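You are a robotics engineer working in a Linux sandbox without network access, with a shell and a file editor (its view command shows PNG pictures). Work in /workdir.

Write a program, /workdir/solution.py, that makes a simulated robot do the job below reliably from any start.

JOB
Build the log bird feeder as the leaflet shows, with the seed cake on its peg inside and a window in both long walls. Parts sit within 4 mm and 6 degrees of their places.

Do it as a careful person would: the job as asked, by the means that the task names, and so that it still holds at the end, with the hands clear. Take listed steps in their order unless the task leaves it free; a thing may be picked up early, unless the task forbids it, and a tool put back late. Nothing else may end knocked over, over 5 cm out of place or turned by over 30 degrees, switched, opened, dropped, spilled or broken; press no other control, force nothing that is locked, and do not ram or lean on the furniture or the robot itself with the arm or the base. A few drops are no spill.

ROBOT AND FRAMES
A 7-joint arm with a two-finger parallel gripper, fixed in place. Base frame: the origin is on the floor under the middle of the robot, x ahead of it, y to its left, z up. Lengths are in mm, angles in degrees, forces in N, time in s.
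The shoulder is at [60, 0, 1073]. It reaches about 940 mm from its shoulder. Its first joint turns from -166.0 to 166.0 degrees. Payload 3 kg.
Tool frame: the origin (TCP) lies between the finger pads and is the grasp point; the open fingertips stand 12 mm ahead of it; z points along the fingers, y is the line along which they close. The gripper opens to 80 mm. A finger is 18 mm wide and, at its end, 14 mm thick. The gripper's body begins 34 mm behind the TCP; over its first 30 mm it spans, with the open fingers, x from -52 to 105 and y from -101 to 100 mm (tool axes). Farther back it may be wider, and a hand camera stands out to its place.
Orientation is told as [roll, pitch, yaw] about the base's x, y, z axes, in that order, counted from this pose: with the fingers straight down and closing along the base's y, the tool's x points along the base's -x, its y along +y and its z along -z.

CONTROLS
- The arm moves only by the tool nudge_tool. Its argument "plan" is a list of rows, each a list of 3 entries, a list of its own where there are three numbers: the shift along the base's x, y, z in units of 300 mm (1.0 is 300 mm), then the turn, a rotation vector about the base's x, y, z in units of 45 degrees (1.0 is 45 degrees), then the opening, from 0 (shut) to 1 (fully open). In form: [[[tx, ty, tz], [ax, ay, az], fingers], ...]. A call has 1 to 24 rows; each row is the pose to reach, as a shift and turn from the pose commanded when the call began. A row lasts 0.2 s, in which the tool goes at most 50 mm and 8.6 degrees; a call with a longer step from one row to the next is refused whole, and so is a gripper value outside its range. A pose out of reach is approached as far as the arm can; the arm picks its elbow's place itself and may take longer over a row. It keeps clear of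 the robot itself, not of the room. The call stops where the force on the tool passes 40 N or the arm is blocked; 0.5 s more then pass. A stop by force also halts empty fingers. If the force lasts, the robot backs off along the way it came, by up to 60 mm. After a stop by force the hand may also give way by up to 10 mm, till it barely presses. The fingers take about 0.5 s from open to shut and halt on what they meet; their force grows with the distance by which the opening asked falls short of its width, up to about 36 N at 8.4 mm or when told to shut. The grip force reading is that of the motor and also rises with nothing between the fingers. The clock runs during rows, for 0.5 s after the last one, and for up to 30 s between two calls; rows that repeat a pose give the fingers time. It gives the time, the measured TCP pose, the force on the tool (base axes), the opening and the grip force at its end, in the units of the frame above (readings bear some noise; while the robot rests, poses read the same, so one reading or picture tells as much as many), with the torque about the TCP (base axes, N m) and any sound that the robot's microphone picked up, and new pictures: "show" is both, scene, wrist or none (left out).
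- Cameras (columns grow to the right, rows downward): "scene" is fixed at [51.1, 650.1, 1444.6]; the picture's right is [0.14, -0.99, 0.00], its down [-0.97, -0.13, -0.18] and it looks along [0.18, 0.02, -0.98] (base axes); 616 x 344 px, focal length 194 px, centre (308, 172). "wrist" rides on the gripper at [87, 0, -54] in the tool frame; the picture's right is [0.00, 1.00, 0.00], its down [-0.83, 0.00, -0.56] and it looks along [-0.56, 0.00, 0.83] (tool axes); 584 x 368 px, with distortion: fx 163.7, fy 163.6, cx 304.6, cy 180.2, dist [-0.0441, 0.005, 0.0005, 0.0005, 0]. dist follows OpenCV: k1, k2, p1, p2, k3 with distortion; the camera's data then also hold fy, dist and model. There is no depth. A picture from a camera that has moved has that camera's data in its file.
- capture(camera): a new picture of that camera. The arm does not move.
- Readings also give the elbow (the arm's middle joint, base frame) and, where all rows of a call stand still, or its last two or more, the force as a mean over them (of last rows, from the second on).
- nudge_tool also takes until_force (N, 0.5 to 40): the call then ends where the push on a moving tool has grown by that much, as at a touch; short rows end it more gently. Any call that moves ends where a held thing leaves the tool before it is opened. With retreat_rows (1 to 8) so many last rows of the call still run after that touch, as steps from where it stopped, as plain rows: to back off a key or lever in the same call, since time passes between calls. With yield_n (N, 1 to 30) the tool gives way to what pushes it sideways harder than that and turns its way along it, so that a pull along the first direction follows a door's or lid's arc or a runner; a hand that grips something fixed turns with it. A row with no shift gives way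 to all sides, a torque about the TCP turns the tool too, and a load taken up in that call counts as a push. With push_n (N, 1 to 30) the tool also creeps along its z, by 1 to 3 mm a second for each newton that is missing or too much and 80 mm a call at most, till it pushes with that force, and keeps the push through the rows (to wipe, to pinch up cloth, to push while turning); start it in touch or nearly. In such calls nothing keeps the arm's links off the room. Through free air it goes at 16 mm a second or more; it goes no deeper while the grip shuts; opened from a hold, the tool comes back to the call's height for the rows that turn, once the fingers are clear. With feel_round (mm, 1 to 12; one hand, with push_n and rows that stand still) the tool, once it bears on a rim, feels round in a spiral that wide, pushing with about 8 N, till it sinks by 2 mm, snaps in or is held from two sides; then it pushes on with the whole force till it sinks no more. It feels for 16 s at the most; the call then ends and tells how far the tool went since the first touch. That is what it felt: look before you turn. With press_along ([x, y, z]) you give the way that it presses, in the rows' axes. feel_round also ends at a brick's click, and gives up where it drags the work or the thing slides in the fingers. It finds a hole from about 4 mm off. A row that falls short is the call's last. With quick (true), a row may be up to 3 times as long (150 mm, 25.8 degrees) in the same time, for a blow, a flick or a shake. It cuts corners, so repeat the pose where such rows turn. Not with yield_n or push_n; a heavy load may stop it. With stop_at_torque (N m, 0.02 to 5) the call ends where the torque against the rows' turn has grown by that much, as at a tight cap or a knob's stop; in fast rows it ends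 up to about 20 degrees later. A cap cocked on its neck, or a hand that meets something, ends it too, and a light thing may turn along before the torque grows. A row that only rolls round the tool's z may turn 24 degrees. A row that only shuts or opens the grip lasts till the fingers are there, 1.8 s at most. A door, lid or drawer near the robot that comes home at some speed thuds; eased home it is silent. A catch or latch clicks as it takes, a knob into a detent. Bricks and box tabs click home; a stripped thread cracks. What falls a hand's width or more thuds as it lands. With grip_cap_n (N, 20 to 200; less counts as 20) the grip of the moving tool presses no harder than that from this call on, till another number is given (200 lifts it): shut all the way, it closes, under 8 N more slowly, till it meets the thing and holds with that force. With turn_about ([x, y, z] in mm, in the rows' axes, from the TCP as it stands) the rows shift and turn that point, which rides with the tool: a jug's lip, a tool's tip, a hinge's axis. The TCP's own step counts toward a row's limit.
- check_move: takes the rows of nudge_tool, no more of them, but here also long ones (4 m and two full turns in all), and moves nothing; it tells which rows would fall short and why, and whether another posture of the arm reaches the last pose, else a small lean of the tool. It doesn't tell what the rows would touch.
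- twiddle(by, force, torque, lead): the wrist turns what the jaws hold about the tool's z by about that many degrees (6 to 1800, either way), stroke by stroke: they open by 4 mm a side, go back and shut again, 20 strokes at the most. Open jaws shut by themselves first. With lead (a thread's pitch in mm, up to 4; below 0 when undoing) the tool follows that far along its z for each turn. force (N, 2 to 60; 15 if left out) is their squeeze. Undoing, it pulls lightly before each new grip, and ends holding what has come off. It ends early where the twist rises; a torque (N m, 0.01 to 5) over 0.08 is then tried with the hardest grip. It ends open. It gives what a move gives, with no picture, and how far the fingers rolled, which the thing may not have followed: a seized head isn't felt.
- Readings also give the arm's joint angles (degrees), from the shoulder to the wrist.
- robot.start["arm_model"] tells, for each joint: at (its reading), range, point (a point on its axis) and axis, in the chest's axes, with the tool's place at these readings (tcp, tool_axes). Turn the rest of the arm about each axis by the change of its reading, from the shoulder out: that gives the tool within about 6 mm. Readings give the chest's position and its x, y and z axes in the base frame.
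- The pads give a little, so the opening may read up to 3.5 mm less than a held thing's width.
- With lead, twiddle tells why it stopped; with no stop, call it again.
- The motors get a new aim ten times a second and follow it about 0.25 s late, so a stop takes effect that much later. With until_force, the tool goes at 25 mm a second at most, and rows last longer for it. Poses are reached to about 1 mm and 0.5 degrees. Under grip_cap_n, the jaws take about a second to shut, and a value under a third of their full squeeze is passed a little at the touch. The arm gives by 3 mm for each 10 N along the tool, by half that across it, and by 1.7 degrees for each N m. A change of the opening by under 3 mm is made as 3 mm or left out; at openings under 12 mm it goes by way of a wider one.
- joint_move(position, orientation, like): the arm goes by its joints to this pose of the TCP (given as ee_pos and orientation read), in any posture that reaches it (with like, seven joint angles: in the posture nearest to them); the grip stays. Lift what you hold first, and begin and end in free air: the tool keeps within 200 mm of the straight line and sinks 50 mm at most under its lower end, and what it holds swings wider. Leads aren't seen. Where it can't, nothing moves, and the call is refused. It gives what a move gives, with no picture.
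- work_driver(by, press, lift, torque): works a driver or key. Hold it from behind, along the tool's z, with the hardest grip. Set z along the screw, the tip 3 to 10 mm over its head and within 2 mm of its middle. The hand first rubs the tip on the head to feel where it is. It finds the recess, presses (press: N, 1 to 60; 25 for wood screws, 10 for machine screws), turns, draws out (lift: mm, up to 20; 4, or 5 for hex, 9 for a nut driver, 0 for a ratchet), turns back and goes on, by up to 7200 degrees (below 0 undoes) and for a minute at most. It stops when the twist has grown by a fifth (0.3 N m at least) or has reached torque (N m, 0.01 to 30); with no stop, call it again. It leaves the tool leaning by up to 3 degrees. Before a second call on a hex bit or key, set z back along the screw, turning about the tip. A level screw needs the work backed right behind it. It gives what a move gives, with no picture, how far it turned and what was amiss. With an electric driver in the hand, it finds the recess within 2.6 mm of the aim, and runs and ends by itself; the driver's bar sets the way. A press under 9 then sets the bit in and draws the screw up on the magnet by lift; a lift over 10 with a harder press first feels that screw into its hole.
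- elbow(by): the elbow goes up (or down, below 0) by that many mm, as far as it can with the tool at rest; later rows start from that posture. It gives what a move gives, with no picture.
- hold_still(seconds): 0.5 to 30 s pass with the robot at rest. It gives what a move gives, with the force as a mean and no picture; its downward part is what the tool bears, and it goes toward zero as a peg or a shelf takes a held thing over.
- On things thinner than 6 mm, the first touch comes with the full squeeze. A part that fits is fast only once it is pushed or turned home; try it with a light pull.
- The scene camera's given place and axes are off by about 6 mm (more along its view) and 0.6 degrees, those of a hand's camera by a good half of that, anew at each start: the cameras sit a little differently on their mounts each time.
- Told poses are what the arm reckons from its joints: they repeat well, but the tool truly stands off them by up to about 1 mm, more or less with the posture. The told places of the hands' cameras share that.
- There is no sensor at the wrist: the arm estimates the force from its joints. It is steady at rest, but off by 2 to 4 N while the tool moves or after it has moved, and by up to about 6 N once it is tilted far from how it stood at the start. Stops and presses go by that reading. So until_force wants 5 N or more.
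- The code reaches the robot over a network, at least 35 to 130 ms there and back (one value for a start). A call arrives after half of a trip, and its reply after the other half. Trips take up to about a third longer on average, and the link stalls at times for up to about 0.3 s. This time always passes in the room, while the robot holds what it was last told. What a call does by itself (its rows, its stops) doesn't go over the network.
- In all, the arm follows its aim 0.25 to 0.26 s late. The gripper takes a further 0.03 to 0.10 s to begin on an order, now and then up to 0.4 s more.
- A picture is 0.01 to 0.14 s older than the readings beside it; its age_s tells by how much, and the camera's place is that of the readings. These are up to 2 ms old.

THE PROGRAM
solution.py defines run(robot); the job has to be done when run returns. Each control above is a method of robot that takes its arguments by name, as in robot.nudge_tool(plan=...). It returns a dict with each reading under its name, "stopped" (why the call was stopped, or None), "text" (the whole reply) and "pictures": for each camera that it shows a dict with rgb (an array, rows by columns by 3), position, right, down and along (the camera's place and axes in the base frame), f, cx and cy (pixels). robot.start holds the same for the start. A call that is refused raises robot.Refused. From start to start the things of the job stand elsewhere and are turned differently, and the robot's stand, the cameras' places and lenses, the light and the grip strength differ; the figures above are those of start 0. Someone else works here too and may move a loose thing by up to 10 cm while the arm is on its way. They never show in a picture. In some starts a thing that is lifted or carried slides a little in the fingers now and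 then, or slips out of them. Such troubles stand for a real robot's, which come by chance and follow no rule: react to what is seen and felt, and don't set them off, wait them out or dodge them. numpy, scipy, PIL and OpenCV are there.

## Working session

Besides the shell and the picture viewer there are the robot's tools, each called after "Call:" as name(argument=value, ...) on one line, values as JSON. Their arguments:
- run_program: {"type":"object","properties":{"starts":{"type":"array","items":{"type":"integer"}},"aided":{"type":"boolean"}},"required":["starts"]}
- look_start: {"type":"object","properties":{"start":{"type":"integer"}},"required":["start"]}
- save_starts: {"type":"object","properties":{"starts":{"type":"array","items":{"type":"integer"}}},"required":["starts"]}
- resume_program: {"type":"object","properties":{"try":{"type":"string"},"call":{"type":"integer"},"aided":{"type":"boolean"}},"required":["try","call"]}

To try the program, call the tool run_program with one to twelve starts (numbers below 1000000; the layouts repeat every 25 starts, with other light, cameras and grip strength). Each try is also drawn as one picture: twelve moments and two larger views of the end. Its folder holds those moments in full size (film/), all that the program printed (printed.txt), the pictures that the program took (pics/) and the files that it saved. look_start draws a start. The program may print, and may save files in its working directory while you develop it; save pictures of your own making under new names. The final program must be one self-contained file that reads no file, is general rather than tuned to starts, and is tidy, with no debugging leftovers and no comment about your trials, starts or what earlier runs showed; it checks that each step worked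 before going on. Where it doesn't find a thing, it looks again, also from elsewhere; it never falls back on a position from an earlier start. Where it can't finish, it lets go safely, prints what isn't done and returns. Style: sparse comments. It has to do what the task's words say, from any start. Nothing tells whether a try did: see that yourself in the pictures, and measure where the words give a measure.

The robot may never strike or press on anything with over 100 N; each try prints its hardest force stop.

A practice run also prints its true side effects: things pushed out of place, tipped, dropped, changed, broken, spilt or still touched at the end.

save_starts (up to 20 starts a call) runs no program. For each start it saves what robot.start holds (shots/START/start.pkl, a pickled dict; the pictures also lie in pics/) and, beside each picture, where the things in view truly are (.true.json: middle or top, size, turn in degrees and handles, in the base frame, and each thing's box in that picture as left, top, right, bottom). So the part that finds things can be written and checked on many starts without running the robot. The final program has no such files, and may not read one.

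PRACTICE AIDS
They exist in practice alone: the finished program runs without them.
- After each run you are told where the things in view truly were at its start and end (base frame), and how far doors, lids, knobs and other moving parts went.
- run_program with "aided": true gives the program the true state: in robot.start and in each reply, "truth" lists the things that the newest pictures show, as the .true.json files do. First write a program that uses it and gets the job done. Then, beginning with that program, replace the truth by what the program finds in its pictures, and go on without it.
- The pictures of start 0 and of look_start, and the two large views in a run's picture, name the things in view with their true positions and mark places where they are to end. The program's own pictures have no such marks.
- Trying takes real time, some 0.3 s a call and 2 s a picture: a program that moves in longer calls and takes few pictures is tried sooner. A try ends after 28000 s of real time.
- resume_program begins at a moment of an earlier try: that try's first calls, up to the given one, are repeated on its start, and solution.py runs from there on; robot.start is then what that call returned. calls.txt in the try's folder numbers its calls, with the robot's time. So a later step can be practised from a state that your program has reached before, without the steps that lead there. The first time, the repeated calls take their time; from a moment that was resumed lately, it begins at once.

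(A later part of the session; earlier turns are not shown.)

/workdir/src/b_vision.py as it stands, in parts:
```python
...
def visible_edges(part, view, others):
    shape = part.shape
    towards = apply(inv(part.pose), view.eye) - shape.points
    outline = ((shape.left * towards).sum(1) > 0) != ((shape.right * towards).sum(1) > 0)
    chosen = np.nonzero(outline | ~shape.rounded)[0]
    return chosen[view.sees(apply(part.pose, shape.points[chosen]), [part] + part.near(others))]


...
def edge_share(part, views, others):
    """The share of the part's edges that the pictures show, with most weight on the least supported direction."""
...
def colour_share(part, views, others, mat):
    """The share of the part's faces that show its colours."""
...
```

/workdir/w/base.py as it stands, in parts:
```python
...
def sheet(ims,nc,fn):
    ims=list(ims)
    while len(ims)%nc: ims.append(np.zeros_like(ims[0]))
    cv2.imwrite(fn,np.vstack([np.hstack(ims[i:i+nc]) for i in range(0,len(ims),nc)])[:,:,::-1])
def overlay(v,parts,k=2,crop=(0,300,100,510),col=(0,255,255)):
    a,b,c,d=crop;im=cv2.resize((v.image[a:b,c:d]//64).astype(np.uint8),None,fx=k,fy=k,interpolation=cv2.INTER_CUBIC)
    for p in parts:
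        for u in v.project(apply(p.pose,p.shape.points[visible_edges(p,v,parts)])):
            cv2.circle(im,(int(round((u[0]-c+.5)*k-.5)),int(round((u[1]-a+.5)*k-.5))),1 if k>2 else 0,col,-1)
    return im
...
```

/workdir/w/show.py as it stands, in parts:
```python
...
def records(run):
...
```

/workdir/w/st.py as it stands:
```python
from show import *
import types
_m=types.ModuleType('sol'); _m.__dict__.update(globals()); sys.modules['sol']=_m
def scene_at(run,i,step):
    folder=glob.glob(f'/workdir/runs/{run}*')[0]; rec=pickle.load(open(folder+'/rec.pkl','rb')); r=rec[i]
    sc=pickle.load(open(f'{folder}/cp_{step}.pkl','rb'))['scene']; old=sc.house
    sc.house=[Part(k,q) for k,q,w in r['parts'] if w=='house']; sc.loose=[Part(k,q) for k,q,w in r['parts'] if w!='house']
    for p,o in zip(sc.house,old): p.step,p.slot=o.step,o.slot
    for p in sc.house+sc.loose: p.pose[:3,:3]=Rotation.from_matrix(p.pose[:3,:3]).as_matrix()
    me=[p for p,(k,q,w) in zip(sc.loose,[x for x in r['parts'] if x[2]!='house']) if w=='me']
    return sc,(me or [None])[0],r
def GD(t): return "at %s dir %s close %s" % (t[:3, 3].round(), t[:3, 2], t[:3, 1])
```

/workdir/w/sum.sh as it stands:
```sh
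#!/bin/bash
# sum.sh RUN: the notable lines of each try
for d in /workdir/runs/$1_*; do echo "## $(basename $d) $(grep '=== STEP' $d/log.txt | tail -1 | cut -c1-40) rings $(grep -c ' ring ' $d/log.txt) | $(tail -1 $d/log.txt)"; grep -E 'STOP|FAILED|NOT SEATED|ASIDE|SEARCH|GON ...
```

Call:
run_program(starts=[204,208,214,220,222,223,224,201,210,203,206,209])

```text
start 204: the program ran to its end; ended at 582 s after 338 calls; force stops 0; side effects: none; picture: runs/034_start204/film.png
truly, at the start (base frame, mm): feeder floor middle [359.0, 496.0, 758.0], turned 100.0 degrees; seed cake middle [436.0, 322.0, 752.0], turned 129.0 degrees; short log middle [-99.0, 311.0, 752.0], turned -34.0 degrees; short log middle [-145.0, 571.0, 752.0], turned 47.0 degrees; window log middle [-2.0, 735.0, 752.0], turned -82.0 degrees; window log middle [-23.0, 501.0, 752.0], turned 97.0 degrees; short log middle [52.0, 351.0, 752.0], turned 83.0 degrees; short log middle [197.0, 337.0, 752.0], turned 104.0 degrees; window log middle [24.0, 543.0, 752.0], turned 90.0 degrees; window log middle [70.0, 549.0, 752.0], turned 96.0 degrees; short log middle [118.0, 339.0, 752.0], turned 101.0 degrees; short log middle [301.0, 297.0, 752.0], turned 139.0 degrees; gable middle [120.0, 526.0, 764.0], turned -85.0 degrees; roof half middle [545.0, 508.0, 750.0], turned 0.0 degrees; gable middle [202.0, 584.0, 764.0], turned 76.0 degrees; roof half middle [675.0, 584.0, 750.0], turned 176.0 degrees
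truly, at the end (base frame, mm): feeder floor middle [359.0, 496.0, 758.0], turned 100.0 degrees; gable middle [300.0, 485.0, 842.0], turned -80.0 degrees; roof half middle [332.0, 553.0, 854.0], turned 100.0 degrees; gable middle [387.0, 500.0, 842.0], turned 100.0 degrees; roof half middle [354.0, 432.0, 854.0], turned -79.0 degrees; ridge beam middle [344.0, 492.0, 866.0], turned -170.0 degrees; perch middle [430.0, 509.0, 773.0], turned 100.0 degrees
The bird feeder is built.
real 1201 s, 86 pictures

start 208: the program ran to its end; ended at 585 s after 356 calls; force stops 0; side effects: none; picture: runs/034_start208/film.png
truly, at the start (base frame, mm): feeder floor middle [429.0, 286.0, 758.0], turned -43.0 degrees; seed cake middle [577.0, 243.0, 752.0], turned -45.0 degrees; short log middle [134.0, 589.0, 752.0], turned 46.0 degrees; short log middle [165.0, 548.0, 752.0], turned 40.0 degrees; window log middle [302.0, 738.0, 752.0], turned 73.0 degrees; window log middle [205.0, 813.0, 752.0], turned 56.0 degrees; short log middle [203.0, 522.0, 752.0], turned 45.0 degrees; short log middle [225.0, 482.0, 752.0], turned 41.0 degrees; window log middle [332.0, 635.0, 752.0], turned 45.0 degrees; window log middle [368.0, 603.0, 752.0], turned 45.0 degrees; short log middle [94.0, 660.0, 752.0], turned 69.0 degrees; short log middle [305.0, 432.0, 752.0], turned -85.0 degrees; gable middle [387.0, 570.0, 764.0], turned 45.0 degrees; roof half middle [711.0, 302.0, 750.0], turned -49.0 degrees; gable middle [529.0, 538.0, 764.0], turned 95.0 degrees; roof half middle [767.0, 115.0, 750.0], turned -5.0 degrees
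truly, at the end (base frame, mm): feeder floor middle [428.0, 289.0, 758.0], turned -43.0 degrees; window log middle [408.0, 269.0, 780.0], turned 137.0 degrees; window log middle [408.0, 270.0, 805.0], turned 137.0 degrees; gable middle [408.0, 270.0, 842.0], turned 137.0 degrees; roof half middle [483.0, 259.0, 854.0], turned -43.0 degrees; gable middle [468.0, 334.0, 842.0], turned 137.0 degrees; roof half middle [393.0, 344.0, 854.0], turned 137.0 degrees; ridge beam middle [438.0, 301.0, 866.0], turned -133.0 degrees; perch middle [378.0, 236.0, 773.0], turned -43.0 degrees
The bird feeder is built.
real 1216 s, 87 pictures

start 214: the program ran to its end; ended at 589 s after 334 calls; force stops 0; side effects: none; picture: runs/034_start214/film.png
truly, at the start (base frame, mm): feeder floor middle [675.0, 10.0, 758.0], turned -90.0 degrees; seed cake middle [816.0, -54.0, 752.0], turned -51.0 degrees; short log middle [555.0, 430.0, 752.0], turned 0.0 degrees; short log middle [536.0, 504.0, 752.0], turned 35.0 degrees; window log middle [780.0, 498.0, 752.0], turned 73.0 degrees; window log middle [781.0, 388.0, 752.0], turned 0.0 degrees; short log middle [522.0, 354.0, 752.0], turned -32.0 degrees; short log middle [559.0, 278.0, 752.0], turned -2.0 degrees; window log middle [714.0, 335.0, 752.0], turned -5.0 degrees; window log middle [745.0, 274.0, 752.0], turned 8.0 degrees; short log middle [539.0, 221.0, 752.0], turned 9.0 degrees; short log middle [514.0, 7.0, 752.0], turned -63.0 degrees; gable middle [783.0, 221.0, 764.0], turned 5.0 degrees; roof half middle [758.0, -192.0, 750.0], turned -94.0 degrees; gable middle [690.0, 147.0, 764.0], turned 11.0 degrees; roof half middle [614.0, -380.0, 750.0], turned -104.0 degrees
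truly, at the end (base frame, mm): feeder floor middle [676.0, 10.0, 758.0], turned -90.0 degrees; window log middle [648.0, 10.0, 780.0], turned 90.0 degrees; window log middle [736.0, 10.0, 780.0], turned 90.0 degrees; short log middle [692.0, 68.0, 793.0], turned -180.0 degrees; short log middle [691.0, 68.0, 768.0], turned -180.0 degrees; gable middle [737.0, 11.0, 842.0], turned 90.0 degrees; roof half middle [693.0, -51.0, 854.0], turned -90.0 degrees; gable middle [649.0, 11.0, 842.0], turned 90.0 degrees; roof half middle [692.0, 73.0, 854.0], turned 90.0 degrees; ridge beam middle [694.0, 11.0, 866.0], turned 180.0 degrees; perch middle [603.0, 10.0, 773.0], turned -90.0 degrees; leaflet middle [964.0, -43.0, 873.0], turned -90.0 degrees
The bird feeder is built.
real 1199 s, 83 pictures

start 220: the program ran to its end; ended at 532 s after 308 calls; force stops 0; side effects: none; picture: runs/034_start220/film.png
truly, at the start (base frame, mm): feeder floor middle [475.0, 324.0, 758.0], turned 79.0 degrees; seed cake middle [551.0, 144.0, 752.0], turned -57.0 degrees; short log middle [37.0, 468.0, 752.0], turned -45.0 degrees; short log middle [112.0, 561.0, 752.0], turned 58.0 degrees; window log middle [287.0, 766.0, 752.0], turned -54.0 degrees; window log middle [172.0, 684.0, 752.0], turned -57.0 degrees; short log middle [162.0, 482.0, 752.0], turned 45.0 degrees; short log middle [206.0, 439.0, 752.0], turned 48.0 degrees; window log middle [269.0, 615.0, 752.0], turned 40.0 degrees; window log middle [300.0, 584.0, 752.0], turned 44.0 degrees; short log middle [235.0, 408.0, 752.0], turned 45.0 degrees; short log middle [303.0, 252.0, 752.0], turned -33.0 degrees; gable middle [353.0, 539.0, 764.0], turned 44.0 degrees; roof half middle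 [681.0, 225.0, 750.0], turned 135.0 degrees; gable middle [335.0, 435.0, 764.0], turned 55.0 degrees; roof half middle [814.0, 147.0, 750.0], turned -25.0 degrees
truly, at the end (base frame, mm): feeder floor middle [475.0, 325.0, 758.0], turned 79.0 degrees; seed cake middle [460.0, 327.0, 768.0], turned 83.0 degrees; short log middle [448.0, 270.0, 817.0], turned -11.0 degrees; short log middle [470.0, 384.0, 817.0], turned 169.0 degrees; window log middle [503.0, 320.0, 780.0], turned -101.0 degrees; window log middle [416.0, 336.0, 780.0], turned -101.0 degrees; short log middle [448.0, 271.0, 793.0], turned 169.0 degrees; short log middle [470.0, 385.0, 793.0], turned 169.0 degrees; window log middle [502.0, 320.0, 805.0], turned 79.0 degrees; window log middle [415.0, 336.0, 805.0], turned 79.0 degrees; short log middle [449.0, 271.0, 768.0], turned 169.0 degrees; short log middle [471.0, 385.0, 768.0], turned -11.0 degrees; gable middle [415.0, 335.0, 842.0], turned 79.0 degrees; roof half middle [679.0, 224.0, 750.0], turned 135.0 degrees; gable middle [502.0, 319.0, 842.0], turned 79.0 degrees; roof half middle [814.0, 147.0, 750.0], turned -25.0 degrees
Stopped: the feeder is no longer where it stood, and was not found again. Not built in: 2 x roof half.
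real 1226 s, 80 pictures

start 222: the program ran to its end; ended at 350 s after 276 calls; force stops 0; side effects: none; picture: runs/034_start222/film.png
truly, at the start (base frame, mm): feeder floor middle [594.0, 148.0, 758.0], turned -148.0 degrees; seed cake middle [688.0, -36.0, 752.0], turned 112.0 degrees; short log middle [244.0, 430.0, 752.0], turned 43.0 degrees; short log middle [210.0, 476.0, 752.0], turned -153.0 degrees; window log middle [381.0, 648.0, 752.0], turned 57.0 degrees; window log middle [264.0, 396.0, 752.0], turned 46.0 degrees; short log middle [258.0, 305.0, 752.0], turned 43.0 degrees; short log middle [313.0, 254.0, 752.0], turned 29.0 degrees; window log middle [384.0, 442.0, 752.0], turned 33.0 degrees; window log middle [439.0, 399.0, 752.0], turned 47.0 degrees; short log middle [393.0, 192.0, 752.0], turned 17.0 degrees; short log middle [450.0, 53.0, 752.0], turned 107.0 degrees; gable middle [473.0, 358.0, 764.0], turned 44.0 degrees; roof half middle [787.0, 32.0, 750.0], turned 56.0 degrees; gable middle [508.0, 318.0, 764.0], turned 40.0 degrees; roof half middle [918.0, -71.0, 750.0], turned 140.0 degrees
truly, at the end (base frame, mm): feeder floor middle [594.0, 148.0, 758.0], turned -148.0 degrees; seed cake middle [602.0, 136.0, 768.0], turned 78.0 degrees; short log middle [244.0, 430.0, 752.0], turned 43.0 degrees; short log middle [210.0, 476.0, 752.0], turned -153.0 degrees; window log middle [381.0, 648.0, 752.0], turned 57.0 degrees; window log middle [625.0, 98.0, 781.0], turned 32.0 degrees; short log middle [258.0, 305.0, 752.0], turned 43.0 degrees; short log middle [313.0, 254.0, 752.0], turned 29.0 degrees; window log middle [386.0, 438.0, 823.0], turned -15.0 degrees; window log middle [439.0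, 399.0, 752.0], turned 47.0 degrees; short log middle [650.0, 167.0, 768.0], turned 122.0 degrees; short log middle [553.0, 105.0, 768.0], turned 122.0 degrees; gable middle [473.0, 358.0, 764.0], turned 44.0 degrees; roof half middle [787.0, 32.0, 750.0], turned 56.0 degrees; gable middle [508.0, 318.0, 764.0], turned 40.0 degrees; roof half middle [918.0, -71.0, 750.0], turned 140.0 degrees
Stopped: the notch-up log would not go in. Not built in: 1 x notch-up log, 2 x short log, 2 x notch-down log, 2 x short log, 1 x perch, 2 x gable, 1 x ridge, 2 x roof half.
real 910 s, 66 pictures

start 223: the program ran to its end; ended at 580 s after 342 calls; force stops 0; side effects: none; picture: runs/034_start223/film.png
truly, at the start (base frame, mm): feeder floor middle [519.0, 113.0, 758.0], turned 89.0 degrees; seed cake middle [349.0, 208.0, 752.0], turned 79.0 degrees; short log middle [409.0, 545.0, 752.0], turned 88.0 degrees; short log middle [349.0, 571.0, 752.0], turned 79.0 degrees; window log middle [771.0, 506.0, 752.0], turned 28.0 degrees; window log middle [580.0, 513.0, 752.0], turned 21.0 degrees; short log middle [398.0, 416.0, 752.0], turned 0.0 degrees; short log middle [411.0, 359.0, 752.0], turned 0.0 degrees; window log middle [594.0, 415.0, 752.0], turned -2.0 degrees; window log middle [588.0, 374.0, 752.0], turned 0.0 degrees; short log middle [421.0, 322.0, 752.0], turned 1.0 degrees; short log middle [407.0, 268.0, 752.0], turned -1.0 degrees; gable middle [599.0, 329.0, 764.0], turned 4.0 degrees; roof half middle [616.0, -87.0, 750.0], turned -91.0 degrees; gable middle [586.0, 252.0, 764.0], turned 9.0 degrees; roof half middle [619.0, -254.0, 750.0], turned 41.0 degrees
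truly, at the end (base frame, mm): feeder floor middle [520.0, 113.0, 758.0], turned 89.0 degrees; gable middle [549.0, 112.0, 842.0], turned 89.0 degrees; roof half middle [504.0, 51.0, 854.0], turned -91.0 degrees; gable middle [461.0, 113.0, 842.0], turned 89.0 degrees; roof half middle [505.0, 175.0, 854.0], turned 89.0 degrees; ridge beam middle [506.0, 113.0, 866.0], turned 180.0 degrees; leaflet middle [820.0, 120.0, 873.0], turned -91.0 degrees
The bird feeder is built.
real 1300 s, 87 pictures

start 224: the program ran to its end; ended at 630 s after 331 calls; force stops 0; side effects: none; picture: runs/034_start224/film.png
truly, at the start (base frame, mm): feeder floor middle [470.0, 343.0, 758.0], turned -45.0 degrees; seed cake middle [645.0, 102.0, 752.0], turned 120.0 degrees; short log middle [89.0, 564.0, 752.0], turned 44.0 degrees; short log middle [147.0, 486.0, 752.0], turned -109.0 degrees; window log middle [311.0, 824.0, 752.0], turned 113.0 degrees; window log middle [250.0, 656.0, 752.0], turned 30.0 degrees; short log middle [152.0, 719.0, 752.0], turned 33.0 degrees; short log middle [187.0, 394.0, 752.0], turned 20.0 degrees; window log middle [307.0, 625.0, 752.0], turned 46.0 degrees; window log middle [335.0, 599.0, 752.0], turned 45.0 degrees; short log middle [302.0, 274.0, 752.0], turned -96.0 degrees; short log middle [251.0, 361.0, 752.0], turned 45.0 degrees; gable middle [431.0, 539.0, 764.0], turned -151.0 degrees; roof half middle [668.0, 278.0, 750.0], turned -39.0 degrees; gable middle [570.0, 462.0, 764.0], turned 120.0 degrees; roof half middle [825.0, 181.0, 750.0], turned 167.0 degrees
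truly, at the end (base frame, mm): feeder floor middle [470.0, 343.0, 758.0], turned -45.0 degrees; seed cake middle [480.0, 354.0, 768.0], turned 134.0 degrees; short log middle [522.0, 312.0, 817.0], turned 45.0 degrees; short log middle [440.0, 394.0, 793.0], turned -135.0 degrees; window log middle [450.0, 323.0, 780.0], turned 135.0 degrees; window log middle [512.0, 385.0, 780.0], turned 135.0 degrees; short log middle [440.0, 393.0, 817.0], turned 45.0 degrees; short log middle [522.0, 312.0, 793.0], turned 45.0 degrees; window log middle [450.0, 322.0, 805.0], turned 135.0 degrees; window log middle [512.0, 384.0, 805.0], turned 135.0 degrees; short log middle [522.0, 313.0, 768.0], turned -135.0 degrees; short log middle [439.0, 395.0, 768.0], turned 45.0 degrees; gable middle [454.0, 325.0, 844.0], turned -45.0 degrees; roof half middle [668.0, 278.0, 750.0], turned -39.0 degrees; gable middle [512.0, 384.0, 842.0], turned 136.0 degrees; roof half middle [825.0, 181.0, 750.0], turned 167.0 degrees
Stopped: no gable was found. Not built in: 1 x gable, 1 x ridge, 2 x roof half.
real 1341 s, 96 pictures

start 201: the program ran to its end; ended at 470 s after 262 calls; force stops 0; side effects: none; picture: runs/034_start201/film.png
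truly, at the start (base frame, mm): 
truly, at the end (base frame, mm): feeder floor middle [616.0, -91.0, 758.0], turned 10.0 degrees; seed cake middle [614.0, -76.0, 768.0], turned -58.0 degrees; short log middle [556.0, -86.0, 817.0], turned 100.0 degrees; short log middle [671.0, -66.0, 768.0], turned 100.0 degrees; window log middle [621.0, -119.0, 780.0], turned -170.0 degrees; window log middle [606.0, -32.0, 780.0], turned 10.0 degrees; short log middle [671.0, -66.0, 817.0], turned -80.0 degrees; short log middle [556.0, -86.0, 793.0], turned 100.0 degrees; window log middle [606.0, -33.0, 805.0], turned 10.0 degrees; window log middle [622.0, -119.0, 805.0], turned 10.0 degrees; short log middle [671.0, -66.0, 793.0], turned 100.0 degrees; short log middle [556.0, -86.0, 768.0], turned -80.0 degrees; gable middle [606.0, -32.0, 842.0], turned 10.0 degrees; roof half middle [634.0, -271.0, 750.0], turned -89.0 degrees; gable middle [627.0, 20.0, 759.0], turned 4.0 degrees; roof half middle [728.0, -443.0, 750.0], turned -100.0 degrees
Stopped: the hand can't get at a gable. Not built in: 1 x gable, 1 x ridge, 2 x roof half.
real 912 s, 70 pictures

start 210: the program ran to its end; ended at 604 s after 357 calls; force stops 0; side effects: none; picture: runs/034_start210/film.png
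truly, at the start (base frame, mm): 
truly, at the end (base frame, mm): feeder floor middle [472.0, 357.0, 758.0], turned -19.0 degrees; seed cake middle [476.0, 372.0, 768.0], turned -118.0 degrees; short log middle [421.0, 390.0, 817.0], turned -108.0 degrees; short log middle [422.0, 391.0, 793.0], turned 71.0 degrees; window log middle [463.0, 330.0, 780.0], turned -19.0 degrees; window log middle [491.0, 414.0, 780.0], turned 161.0 degrees; short log middle [422.0, 391.0, 768.0], turned 71.0 degrees; short log middle [531.0, 353.0, 768.0], turned -109.0 degrees; window log middle [463.0, 330.0, 805.0], turned 161.0 degrees; window log middle [491.0, 413.0, 805.0], turned 161.0 degrees; short log middle [532.0, 353.0, 817.0], turned -108.0 degrees; short log middle [532.0, 353.0, 793.0], turned -109.0 degrees; gable middle [462.0, 330.0, 842.0], turned 162.0 degrees; roof half middle [648.0, 238.0, 750.0], turned 127.0 degrees; gable middle [490.0, 414.0, 842.0], turned 162.0 degrees; roof half middle [741.0, 84.0, 750.0], turned -113.0 degrees
Stopped: the feeder is no longer where it stood, and was not found again. Not built in: 2 x roof half.
real 1243 s, 93 pictures

start 203: the program ran to its end; ended at 584 s after 328 calls; force stops 0; side effects: none; picture: runs/034_start203/film.png
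truly, at the start (base frame, mm): feeder floor middle [530.0, 122.0, 758.0], turned 90.0 degrees; seed cake middle [664.0, -88.0, 752.0], turned -11.0 degrees; short log middle [215.0, 404.0, 752.0], turned 51.0 degrees; short log middle [215.0, 333.0, 752.0], turned 48.0 degrees; window log middle [381.0, 658.0, 752.0], turned 68.0 degrees; window log middle [413.0, 543.0, 752.0], turned 62.0 degrees; short log middle [129.0, 424.0, 752.0], turned 30.0 degrees; short log middle [282.0, 268.0, 752.0], turned 18.0 degrees; window log middle [404.0, 429.0, 752.0], turned 51.0 degrees; window log middle [434.0, 397.0, 752.0], turned 45.0 degrees; short log middle [345.0, 215.0, 752.0], turned 48.0 degrees; short log middle [378.0, 195.0, 752.0], turned 45.0 degrees; gable middle [471.0, 384.0, 764.0], turned 43.0 degrees; roof half middle [748.0, 32.0, 750.0], turned -34.0 degrees; gable middle [671.0, 277.0, 764.0], turned -42.0 degrees; roof half middle [945.0, -9.0, 750.0], turned -50.0 degrees
truly, at the end (base frame, mm): feeder floor middle [539.0, 50.0, 758.0], turned 109.0 degrees; seed cake middle [524.0, 45.0, 768.0], turned -26.0 degrees; short log middle [507.0, 98.0, 793.0], turned 19.0 degrees; short log middle [506.0, 99.0, 768.0], turned 19.0 degrees; window log middle [567.0, 59.0, 780.0], turned 109.0 degrees; window log middle [484.0, 30.0, 780.0], turned 109.0 degrees; short log middle [547.0, -12.0, 817.0], turned 19.0 degrees; short log middle [544.0, -10.0, 768.0], turned 19.0 degrees; window log middle [485.0, 29.0, 805.0], turned 109.0 degrees; window log middle [568.0, 58.0, 805.0], turned 109.0 degrees; short log middle [508.0, 98.0, 817.0], turned 19.0 degrees; short log middle [545.0, -11.0, 793.0], turned 19.0 degrees; gable middle [471.0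, 385.0, 764.0], turned 43.0 degrees; roof half middle [748.0, 32.0, 750.0], turned -34.0 degrees; gable middle [490.0, 30.0, 844.0], turned -71.0 degrees; roof half middle [945.0, -9.0, 750.0], turned -50.0 degrees
Stopped: the feeder is no longer where it stood, and was not found again. Not built in: 2 x gable, 1 x ridge, 2 x roof half.
real 1231 s, 93 pictures

start 206: the program ran to its end; ended at 572 s after 330 calls; force stops 0; side effects: none; picture: runs/034_start206/film.png
truly, at the start (base frame, mm): 
truly, at the end (base frame, mm): feeder floor middle [316.0, 326.0, 758.0], turned -132.0 degrees; seed cake middle [328.0, 316.0, 768.0], turned -48.0 degrees; short log middle [367.0, 359.0, 817.0], turned 138.0 degrees; short log middle [289.0, 273.0, 817.0], turned 138.0 degrees; window log middle [360.0, 288.0, 780.0], turned -132.0 degrees; short log middle [289.0, 274.0, 793.0], turned -42.0 degrees; short log middle [367.0, 360.0, 793.0], turned 138.0 degrees; window log middle [361.0, 287.0, 805.0], turned 48.0 degrees; short log middle [366.0, 360.0, 768.0], turned 138.0 degrees; short log middle [289.0, 274.0, 768.0], turned 138.0 degrees; gable middle [360.0, 287.0, 842.0], turned 48.0 degrees; roof half middle [369.0, 362.0, 854.0], turned 48.0 degrees; gable middle [295.0, 346.0, 842.0], turned 48.0 degrees; roof half middle [690.0, 196.0, 750.0], turned 111.0 degrees; ridge beam middle [327.0, 316.0, 866.0], turned -43.0 degrees; perch middle [261.0, 375.0, 773.0], turned -132.0 degrees
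Stopped: the feeder is no longer where it stood, and was not found again. Not built in: 1 x roof half.
real 1244 s, 82 pictures

start 209: the program ran to its end; ended at 547 s after 327 calls; force stops 0; side effects: none; picture: runs/034_start209/film.png
truly, at the start (base frame, mm): 
truly, at the end (base frame, mm): feeder floor middle [492.0, 476.0, 758.0], turned -137.0 degrees; seed cake middle [502.0, 466.0, 768.0], turned 15.0 degrees; short log middle [544.0, 504.0, 817.0], turned 133.0 degrees; short log middle [543.0, 504.0, 793.0], turned 133.0 degrees; window log middle [471.0, 497.0, 780.0], turned -137.0 degrees; window log middle [531.0, 433.0, 780.0], turned -137.0 degrees; short log middle [459.0, 425.0, 817.0], turned -47.0 degrees; short log middle [458.0, 425.0, 793.0], turned 133.0 degrees; window log middle [471.0, 497.0, 805.0], turned 43.0 degrees; window log middle [531.0, 432.0, 805.0], turned 43.0 degrees; short log middle [459.0, 426.0, 768.0], turned 133.0 degrees; short log middle [544.0, 505.0, 768.0], turned 133.0 degrees; gable middle [531.0, 432.0, 842.0], turned 43.0 degrees; roof half middle [637.0, 339.0, 750.0], turned 149.0 degrees; gable middle [471.0, 496.0, 842.0], turned 43.0 degrees; roof half middle [870.0, 304.0, 750.0], turned 1.0 degrees
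Stopped: the feeder is no longer where it stood, and was not found again. Not built in: 2 x roof half.
real 1149 s, 82 pictures
```

```bash
cd /workdir/w; H=12 W=170 ./sum.sh 034
```

```text
## 034_start201  238  432  853 === STEP 7 gable rings 1 |  262  470  912 END pics 70
  59  122  370   SEARCH [('notch-up log', 1)] [617.31 -89.93 757.33]
  62  141  392    spotted 1 (260, 0.55, (0,)) [('gable', array([636., 116., 765.]), 0.68, array([ 0., -0.,  1.]), False)]
  62  141  392   SEARCHED [('gable', array([636., 116., 765.]), 0.68, array([ 0., -0.,  1.]), False)] missing []
 130  267  593   SLID notch-up log 0.66 [ 0.92  0.59 -1.16  0.31 -2.84 -0.08]
 204  381  776   SLID short log 0.67 [-0.43  0.44 -3.98  0.14 -0.11  0.11]
 244  443  866 STOP stopped in row 3: the held thing left the tool [610.9, 48.9, 816.8] [1.4, -0.3, -2.1] 0.0
 245  444  867   SEARCH [('notch-up log', 1)] [630.35  49.02 794.82]
 247  445  872    spotted 1 (260, 0.55, (0,)) [('gable', array([628.,  21., 760.]), 0.69, array([0.  , 0.87, 0.5 ]), False)]
 247  445  872   SEARCHED [('gable', array([628.,  21., 760.]), 0.69, array([0.  , 0.87, 0.5 ]), False)] missing []
 247  445  872   PICK FAILED 80.2
## 034_start203  259  427  942 === STEP 7 gable rings 7 |  328  584 1231 END pics 93
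  70  152  451   TRAVEL FAILED [470.38  15.2  806.   134.76   0.2    0.3 ] [519.41   6.9  805.8   88.8    0.3    0.3 ] [-8.0, 24.2, 13.4, 132.2, -13.6, 25.1, -79.1] []
 191  334  779   SET ASIDE
 275  452 1000   SEARCH [('notch-up log', 1)] [470.85 124.95 841.43]
 281  463 1017   house False [0. 0. 0. 0. 0. 0.]
 281  463 1017   GONE [('floor', array([529.68, 123.8 , 757.64]))]
 289  474 1036   HOUSE MOVED [ 0.59 -0.11 -0.32  0.   -0.   -0.14]
 305  520 1133   SEARCHED [] missing [('notch-up log', 1)]
 305  520 1133   NOT SEATED 0.18 [-0.65  0.25 -0.67  0.71  1.37  0.18]
 315  559 1179   SLID gable 0.11 [-2.75  0.26  0.2  -0.33  1.33  0.19]
 315  559 1179   house False [ 0.  0. -0.  0.  0. -0.]
## 034_start204  331  571 1187 === STEP 10 end rings 6 |  338  582 1201 END pics 86
 249  440  957   SLID gable 0.39 [-0.34 -0.25 -0.75  0.06  1.22 -0.5 ]
 257  450  977   house False [ 0. -0.  0.  0.  0. -0.]
 257  450  977   GONE [('floor', array([359.9 , 495.02, 757.3 ]))]
 257  450  977   SEARCH [] [359.9  495.02 757.3 ]
 259  453  981   SEARCHED [] missing []
 259  453  981   PICK FAILED 79.6
 310  541 1135   BACK OFF [ 0.24 -0.42  0.07 -0.08 -0.1   0.05] 33.0
 311  542 1136   SEARCH [] [675.36 583.31 749.82]
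 313  544 1140   SEARCHED [] missing []
 313  544 1140   PICK FAILED 79.6
 315  546 1143   there False roof half 0.77 [ 0.  0.  0.  0.  0. -0.]
 315  546 1143   SEARCH [('roof half', 1)] [675.36 583.31 749.82]
## 034_start206  295  504 1115 === STEP 9 roof half rings 12 |  330  572 1244 END pics 82
 309  525 1158   house False [-0. -0.  0. -0.  0.  0.]
 317  541 1183   house False [-0. -0.  0. -0.  0.  0.]
## 034_start208  348  573 1201 === STEP 10 end rings 10 |  356  585 1216 END pics 87
 193  348  787   SET ASIDE
 224  389  860 STOP stopped in row 8: the held thing left the tool [281.5, 517.2, 850.6] [-0.4, -1.1, 0.5] 0.0
 224  389  860 SOUND thud
 224  389  860   TRAVEL FAILED [493.08  31.81 845.22  15.54   0.1   -0.  ] [561.31  66.86 850.55 -20.46   0.2    0.3 ] [54.9, 22.7, 11.6, 124.5, -7.5, 33.4, 25.5] []
 225  390  861   SEARCH [('short log', 1)] [280.74 516.4  843.12]
 227  391  864    spotted 1 (260, 0.55, (0,)) [('short log', array([221., 552., 752.]), 0.67, array([-0.,  0.,  1.]), False)]
 227  391  864   SEARCHED [('short log', array([221., 552., 752.]), 0.67, array([-0.,  0.,  1.]), False)] missing []
## 034_start209  306  506 1075 === STEP 9 roof half rings 11 |  327  547 1149 END pics 82
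 256  437  940   SET ASIDE
 314  520 1098   house False [ 0.  0.  0.  0. -0. -0.]
## 034_start210  336  565 1171 === STEP 9 roof half rings 3 |  357  604 1243 END pics 93
  67  156  442   TRAVEL FAILED [557.31  41.86 806.1   -0.78  -0.2    0.  ] [527.87  28.62 805.5  -10.22   0.1    0.  ] [23.6, 24.4, 4.4, 130.9, -4.4, 24.9, 13.2] []
  69  157  445   SEARCH [('cake', 1)] [523.4  252.89 799.83]
  71  158  447    spotted 1 (260, 0.55, (0,)) [('cake', array([546., 181., 751.]), 0.76, array([ 0., -0.,  1.]), False)]
  71  158  447   SEARCHED [('cake', array([546., 181., 751.]), 0.76, array([ 0., -0.,  1.]), False)] missing []
 242  418  902   SLID perch 0.47 [ 0.38  0.2  -2.61 -0.02 -0.08 -0.2 ]
 283  486 1018 STOP stopped in row 9: the held thing left the tool [516.9, 137.5, 899.2] [-0.3, -1.1, -0.3] 0.0
 283  486 1018 SOUND thud
 283  486 1018   TRAVEL FAILED [557.78  41.86 899.67  29.53   0.1   -0.  ] [475.94  16.85 899.1   92.65  -0.1    0.  ] [-0.2, 5.0, 16.6, 141.7, -2.5, 33.6, -91.0] []
 284  486 1019   SEARCH [('ridge', 1)] [515.51 137.94 899.58]
 286  490 1024    spotted 1 (260, 0.55, (0,)) [('ridge', array([472.,  81., 746.]), 0.81, array([ 0.,  1., -0.]), False)]
 286  490 1024   SEARCHED [('ridge', array([472.,  81., 746.]), 0.81, array([ 0.,  1., -0.]), False)] missing []
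 292  500 1037   SET ASIDE
## 034_start214  325  577 1185 === STEP 10 end rings 8 |  333  589 1199 END pics 83
  59  124  365   TRAVEL FAILED [448.6  137.04 890.1    0.    -0.     0.  ] [453.57 135.85 991.8    0.05   0.2   -0.2 ] [54.0, 98.5, 110.3, 134.7, -81.7, 110.6, 52.8] ["ro
  82  180  464   there False short log 0.71 [ 0.  0.  0.  0.  0. -0.]
  82  180  464   SEARCH [('short log', 1)] [514.36   6.64 752.18]
  84  184  470    spotted 1 (260, 0.55, (0,)) [('short log', array([489., -55., 752.]), 0.74, array([0., 0., 1.]), False)]
  84  184  470   SEARCHED [('short log', array([489., -55., 752.]), 0.74, array([0., 0., 1.]), False)] missing []
  84  184  470   PICK FAILED 80.0
 270  484  985   SLID gable 0.53 [-0.12  2.19  0.48  2.57 -0.15  0.4 ]
## 034_start220  287  490 1135 === STEP 9 roof half rings 7 |  308  532 1226 END pics 80
 201  354  849   SLID short log 0.52 [-0.29  0.37  2.61 -0.13 -1.38  0.4 ]
 207  370  887   INSERT FAILED
 295  505 1165   house False [-0.  0. -0.  0.  0.  0.]
## 034_start222  103  207  581 === STEP 2 notch-up log rings 0 |  254  350  910 END pics 66
 124  243  643   SET ASIDE
 139  266  683   SET ASIDE
 143  270  695   TRAVEL FAILED [597.16  64.48 778.05  85.82  44.43   0.07] [557.03  57.07 908.91   0.73 -18.9    0.1 ] [44.5, 29.3, 17.8, 101.3, 163.4, -32.6, -166.4] ['r
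 144  271  697   SET ASIDE
 148  273  705   TRAVEL FAILED [600.99  66.3  777.68  68.99  44.67   0.16] [553.87  57.29 925.61   1.91 -20.1   -0.3 ] [42.9, 26.7, 19.7, 102.9, 163.3, -32.6, -167.5] ['r
 149  274  708   SET ASIDE
 153  277  715   TRAVEL FAILED [598.19  67.07 777.48  83.28  44.81   0.14] [550.44  57.44 940.63   3.16 -21.1   -0.1 ] [40.5, 24.6, 22.1, 104.1, 163.9, -32.6, -169.4] ['r
 154  277  717   SET ASIDE
 158  280  725   TRAVEL FAILED [520.8   57.87 777.62 182.5   44.71   0.23] [545.15  57.44 952.55   7.16 -21.6   -0.6 ] [36.6, 22.9, 25.8, 105.3, 164.7, -32.9, -174.4] ['r
 159  281  727   SET ASIDE
 163  283  734   TRAVEL FAILED [596.84  60.81 777.53 -90.42  44.76   0.3 ] [543.03  57.52 967.71   5.38 -23.1   -0.5 ] [35.3, 20.6, 27.4, 106.6, 164.3, -32.5, -171.9] ['r
 164  284  736   SET ASIDE
## 034_start223  335  570 1286 === STEP 10 end rings 8 |  342  580 1300 END pics 87
 204  373  870   SET ASIDE
 212  381  889   there False short log 0.61 [0. 0. 0. 0. 0. 0.]
 212  381  889   SEARCH [('short log', 1)] [412.   308.   752.29]
 214  382  893    spotted 1 (260, 0.55, (0,)) [('short log', array([412., 308., 752.]), 0.66, array([0., 0., 1.]), False)]
 214  382  893   SEARCHED [('short log', array([412., 308., 752.]), 0.66, array([0., 0., 1.]), False)] missing []
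## 034_start224  231  394  900 === STEP 7 gable rings 6 |  331  630 1341 END pics 96
 237  403  916   SET ASIDE
 277  460 1041   SEARCH [('notch-up log', 1)] [449.96 322.35 842.58]
 299  507 1143   SEARCHED [] missing [('notch-up log', 1)]
 299  507 1143   NOT SEATED 0.16 [ 0.34  0.48  0.32  0.12 -0.83 -0.42]
 301  530 1167   SEARCH [('notch-up log', 1)] [470.77 343.16 757.47]
 323  584 1284    spotted 7 (2000, 0.15, (0, 25)) [('gable', array([ 921., -375.,  761.]), np.float64(0.21), array([0.  , 0.87, 0.5 ]), False)]
 330  624 1334   SEARCHED [] missing [('notch-up log', 1)]
```

```bash
cd /workdir/w; for s in 220 209 210 206; do echo "## $s"; grep -A30 'STEP 9' ../runs/034_start$s/log.txt | cut -c1-170 | head -24; done; python3 show.py 034_start220 | tr '|' '\n' | tail -6
```

```text
## 220
 287  490 1135 === STEP 9 roof half
 287  490 1135 pick roof half [682. 225. 750.] c1.3 at [ 0. 17. 20.] dir [ 0.  0. -1.] close [0. 1. 0.] open 33
 289  495 1144   there True roof half 0.66 [ 0.28  0.06  0.   -0.    0.   -0.  ]
 292  500 1152   grip 11.6 36.9
 295  505 1165   held 0.60 [-0.7   0.31  0.47  0.17  0.05  0.32] w 11.6
 295  505 1165   house False [-0.  0. -0.  0.  0.  0.]
 308  532 1226 END pics 80
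## 209
 306  506 1075 === STEP 9 roof half
 306  506 1075 pick roof half [637. 338. 750.] c3.4 at [-27.  17.  24.] dir [ 0.17  0.   -0.98] close [0. 1. 0.] open 33
 308  510 1080   there True roof half 0.67 [ 0.42  0.09  0.   -0.    0.    0.02]
 311  515 1085   grip 11.3 43.4
 314  520 1097   held 0.56 [ 0.07  0.27  0.51  0.28 -0.19 -0.05] w 11.3
 314  520 1098   house False [ 0.  0.  0.  0. -0. -0.]
 327  547 1149 END pics 82
## 210
 336  565 1171 === STEP 9 roof half
 336  565 1171 pick roof half [646. 238. 749.] c1.3 at [ 0. 17. 20.] dir [ 0.  0. -1.] close [0. 1. 0.] open 33
 338  568 1176   there True roof half 0.71 [-0.28  0.27  0.    0.   -0.   -0.04]
 341  573 1181   grip 11.5 31.8
 344  578 1192   held 0.56 [-0.23  0.13  0.23  0.17 -0.01 -0.06] w 11.5
 344  578 1192   house False [0. 0. 0. 0. 0. 0.]
 357  604 1243 END pics 93
## 206
 295  504 1115 === STEP 9 roof half
 295  504 1116 pick roof half [567. 360. 749.] c1.3 at [-0. 17. 20.] dir [ 0.  0. -1.] close [ 0. -1.  0.] open 33
 297  507 1121   there True roof half 0.64 [ 0.16 -0.7   0.   -0.    0.   -0.05]
 300  512 1128   grip 11.7 21.1
 303  516 1139   held 0.52 [ 0.5  -0.14  0.36  0.11  0.09 -0.13] w 11.7
 303  516 1139   house True [ 1.06  0.16 -0.34 -0.    0.   -0.22]
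 303  516 1139   slot [-0.26  0.66  0.29  0.   -0.19  0.42]
 304  518 1141   insert from [-0.09 -9.58 23.17 -0.09  0.22 -0.13]
 305  521 1147      down [ 0.01  0.84  0.99 -0.09  0.22 -0.13] [-1.9, 2.2, 4.7]
 305  521 1147   inserted
 309  525 1158   house False [-0. -0.  0. -0.  0.  0.]
 309  525 1158   slot [-0.23  0.65  0.29  0.   -0.18  0.4 ]
 309  525 1158   seated 0.65 [ 0.05  0.64  0.28  0.    0.1  -0.23]
 309  525 1158 pick roof half [690. 194. 749.] c8.7 at [18. 17. 22.] dir [-0.34  0.   -0.94] close [0. 1. 0.] open 33
 311  530 1164   there True roof half 0.76 [-0.63  0.07  0.   -0.   -0.    0.13]
 314  534 1170   grip 11.7 20.4
 317  541 1183   held 0.70 [-0.1  -0.08  0.18  0.54  0.03 -0.42] w 11.7
 317  541 1183   house False [-0. -0.  0. -0.  0.  0.]
 330  572 1244 END pics 82
 73 held ridge 
 74 slot ridge 
 75 slot  
 76 seated ridge 
 77 there roof ha 
 78 held roof ha
```

```bash
cd /workdir/w; cat > t9.py <<'EOF'
from st import *
ims=[]
for run,idx in (('034_start220',-1),('034_start209',-1),('034_start206',-1),('034_start210',-1)):
    rec,get=records(run); r,v,P=get(len(rec)+idx)
    house=[p for p,q in zip(P,r['parts']) if q[2]=='house']
    print(run,[(p.kind[:7],len(visible_edges(p,v,P)),round(edge_share(p,[v],[q for q in P if q is not p]),2),round(colour_share(p,[v],[q for q in P if q is not p],r['mat']),2)) for p in house])
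    ims.append(overlay(v,P,1.6,(0,330,60,540)))
sheet(ims,2,'a.png')
EOF
OMP_NUM_THREADS=1 python3 t9.py
```

```text
034_start220 [('floor', 55, 0.53, 0.0), ('cake', 0, 0.0, 0.0), ('short l', 0, 0.0, 0.0), ('short l', 0, 0.0, 0.0), ('notch-u', 0, 0.0, 0.0), ('notch-u', 0, 0.0, 0.0), ('short l', 0, 0.0, 0.0), ('short l', 5, 0.0, 0.51), ('notch-d', 0, 0.0, 0.0), ('notch-d', 0, 0.0, 0.0), ('short l', 0, 0.0, 0.0), ('short l', 0, 0.0, 0.0), ('perch', 0, 0.0, 0.0), ('gable', 0, 0.0, 0.0), ('gable', 0, 0.0, 0.0), ('ridge', 46, 0.26, 0.69)]
034_start209 [('floor', 221, 0.35, 0.76), ('cake', 0, 0.0, 0.0), ('short l', 38, 0.37, 0.0), ('short l', 46, 0.25, 0.49), ('notch-u', 109, 0.5, 0.77), ('notch-u', 0, 0.0, 0.0), ('short l', 42, 0.22, 0.0), ('short l', 34, 0.38, 0.64), ('notch-d', 85, 0.45, 0.79), ('notch-d', 0, 0.0, 0.0), ('short l', 57, 0.35, 0.86), ('short l', 12, 0.42, 0.0), ('perch', 0, 0.0, 0.0), ('gable', 31, 0.42, 0.85), ('gable', 0, 0.0, 0.0), ('ridge', 60, 0.24, 0.84)]
034_start206 [('floor', 0, 0.0, 0.0), ('cake', 0, 0.0, 0.0), ('short l', 0, 0.0, 0.0), ('short l', 0, 0.0, 0.0), ('notch-u', 0, 0.0, 0.0), ('notch-u', 0, 0.0, 0.0), ('short l', 0, 0.0, 0.0), ('short l', 0, 0.0, 0.0), ('notch-d', 0, 0.0, 0.0), ('notch-d', 0, 0.0, 0.0), ('short l', 0, 0.0, 0.0), ('short l', 0, 0.0, 0.0), ('perch', 0, 0.0, 0.0), ('gable', 0, 0.0, 0.79), ('gable', 0, 0.0, 0.0), ('ridge', 0, 0.0, 0.0), ('roof ha', 117, 0.31, 0.0)]
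034_start210 [('floor', 92, 0.59, 0.92), ('cake', 0, 0.0, 0.0), ('short l', 0, 0.0, 0.0), ('short l', 0, 0.0, 0.0), ('notch-u', 3, 0.0, 0.0), ('notch-u', 0, 0.0, 0.0), ('short l', 5, 0.0, 0.0), ('short l', 0, 0.0, 0.0), ('notch-d', 0, 0.0, 0.0), ('notch-d', 0, 0.0, 0.0), ('short l', 0, 0.0, 0.0), ('short l', 0, 0.0, 0.0), ('perch', 211, 0.39, 0.85), ('gable', 0, 0.0, 0.0), ('gable', 0, 0.0, 0.0), ('ridge', 46, 0.5, 0.56)]
```

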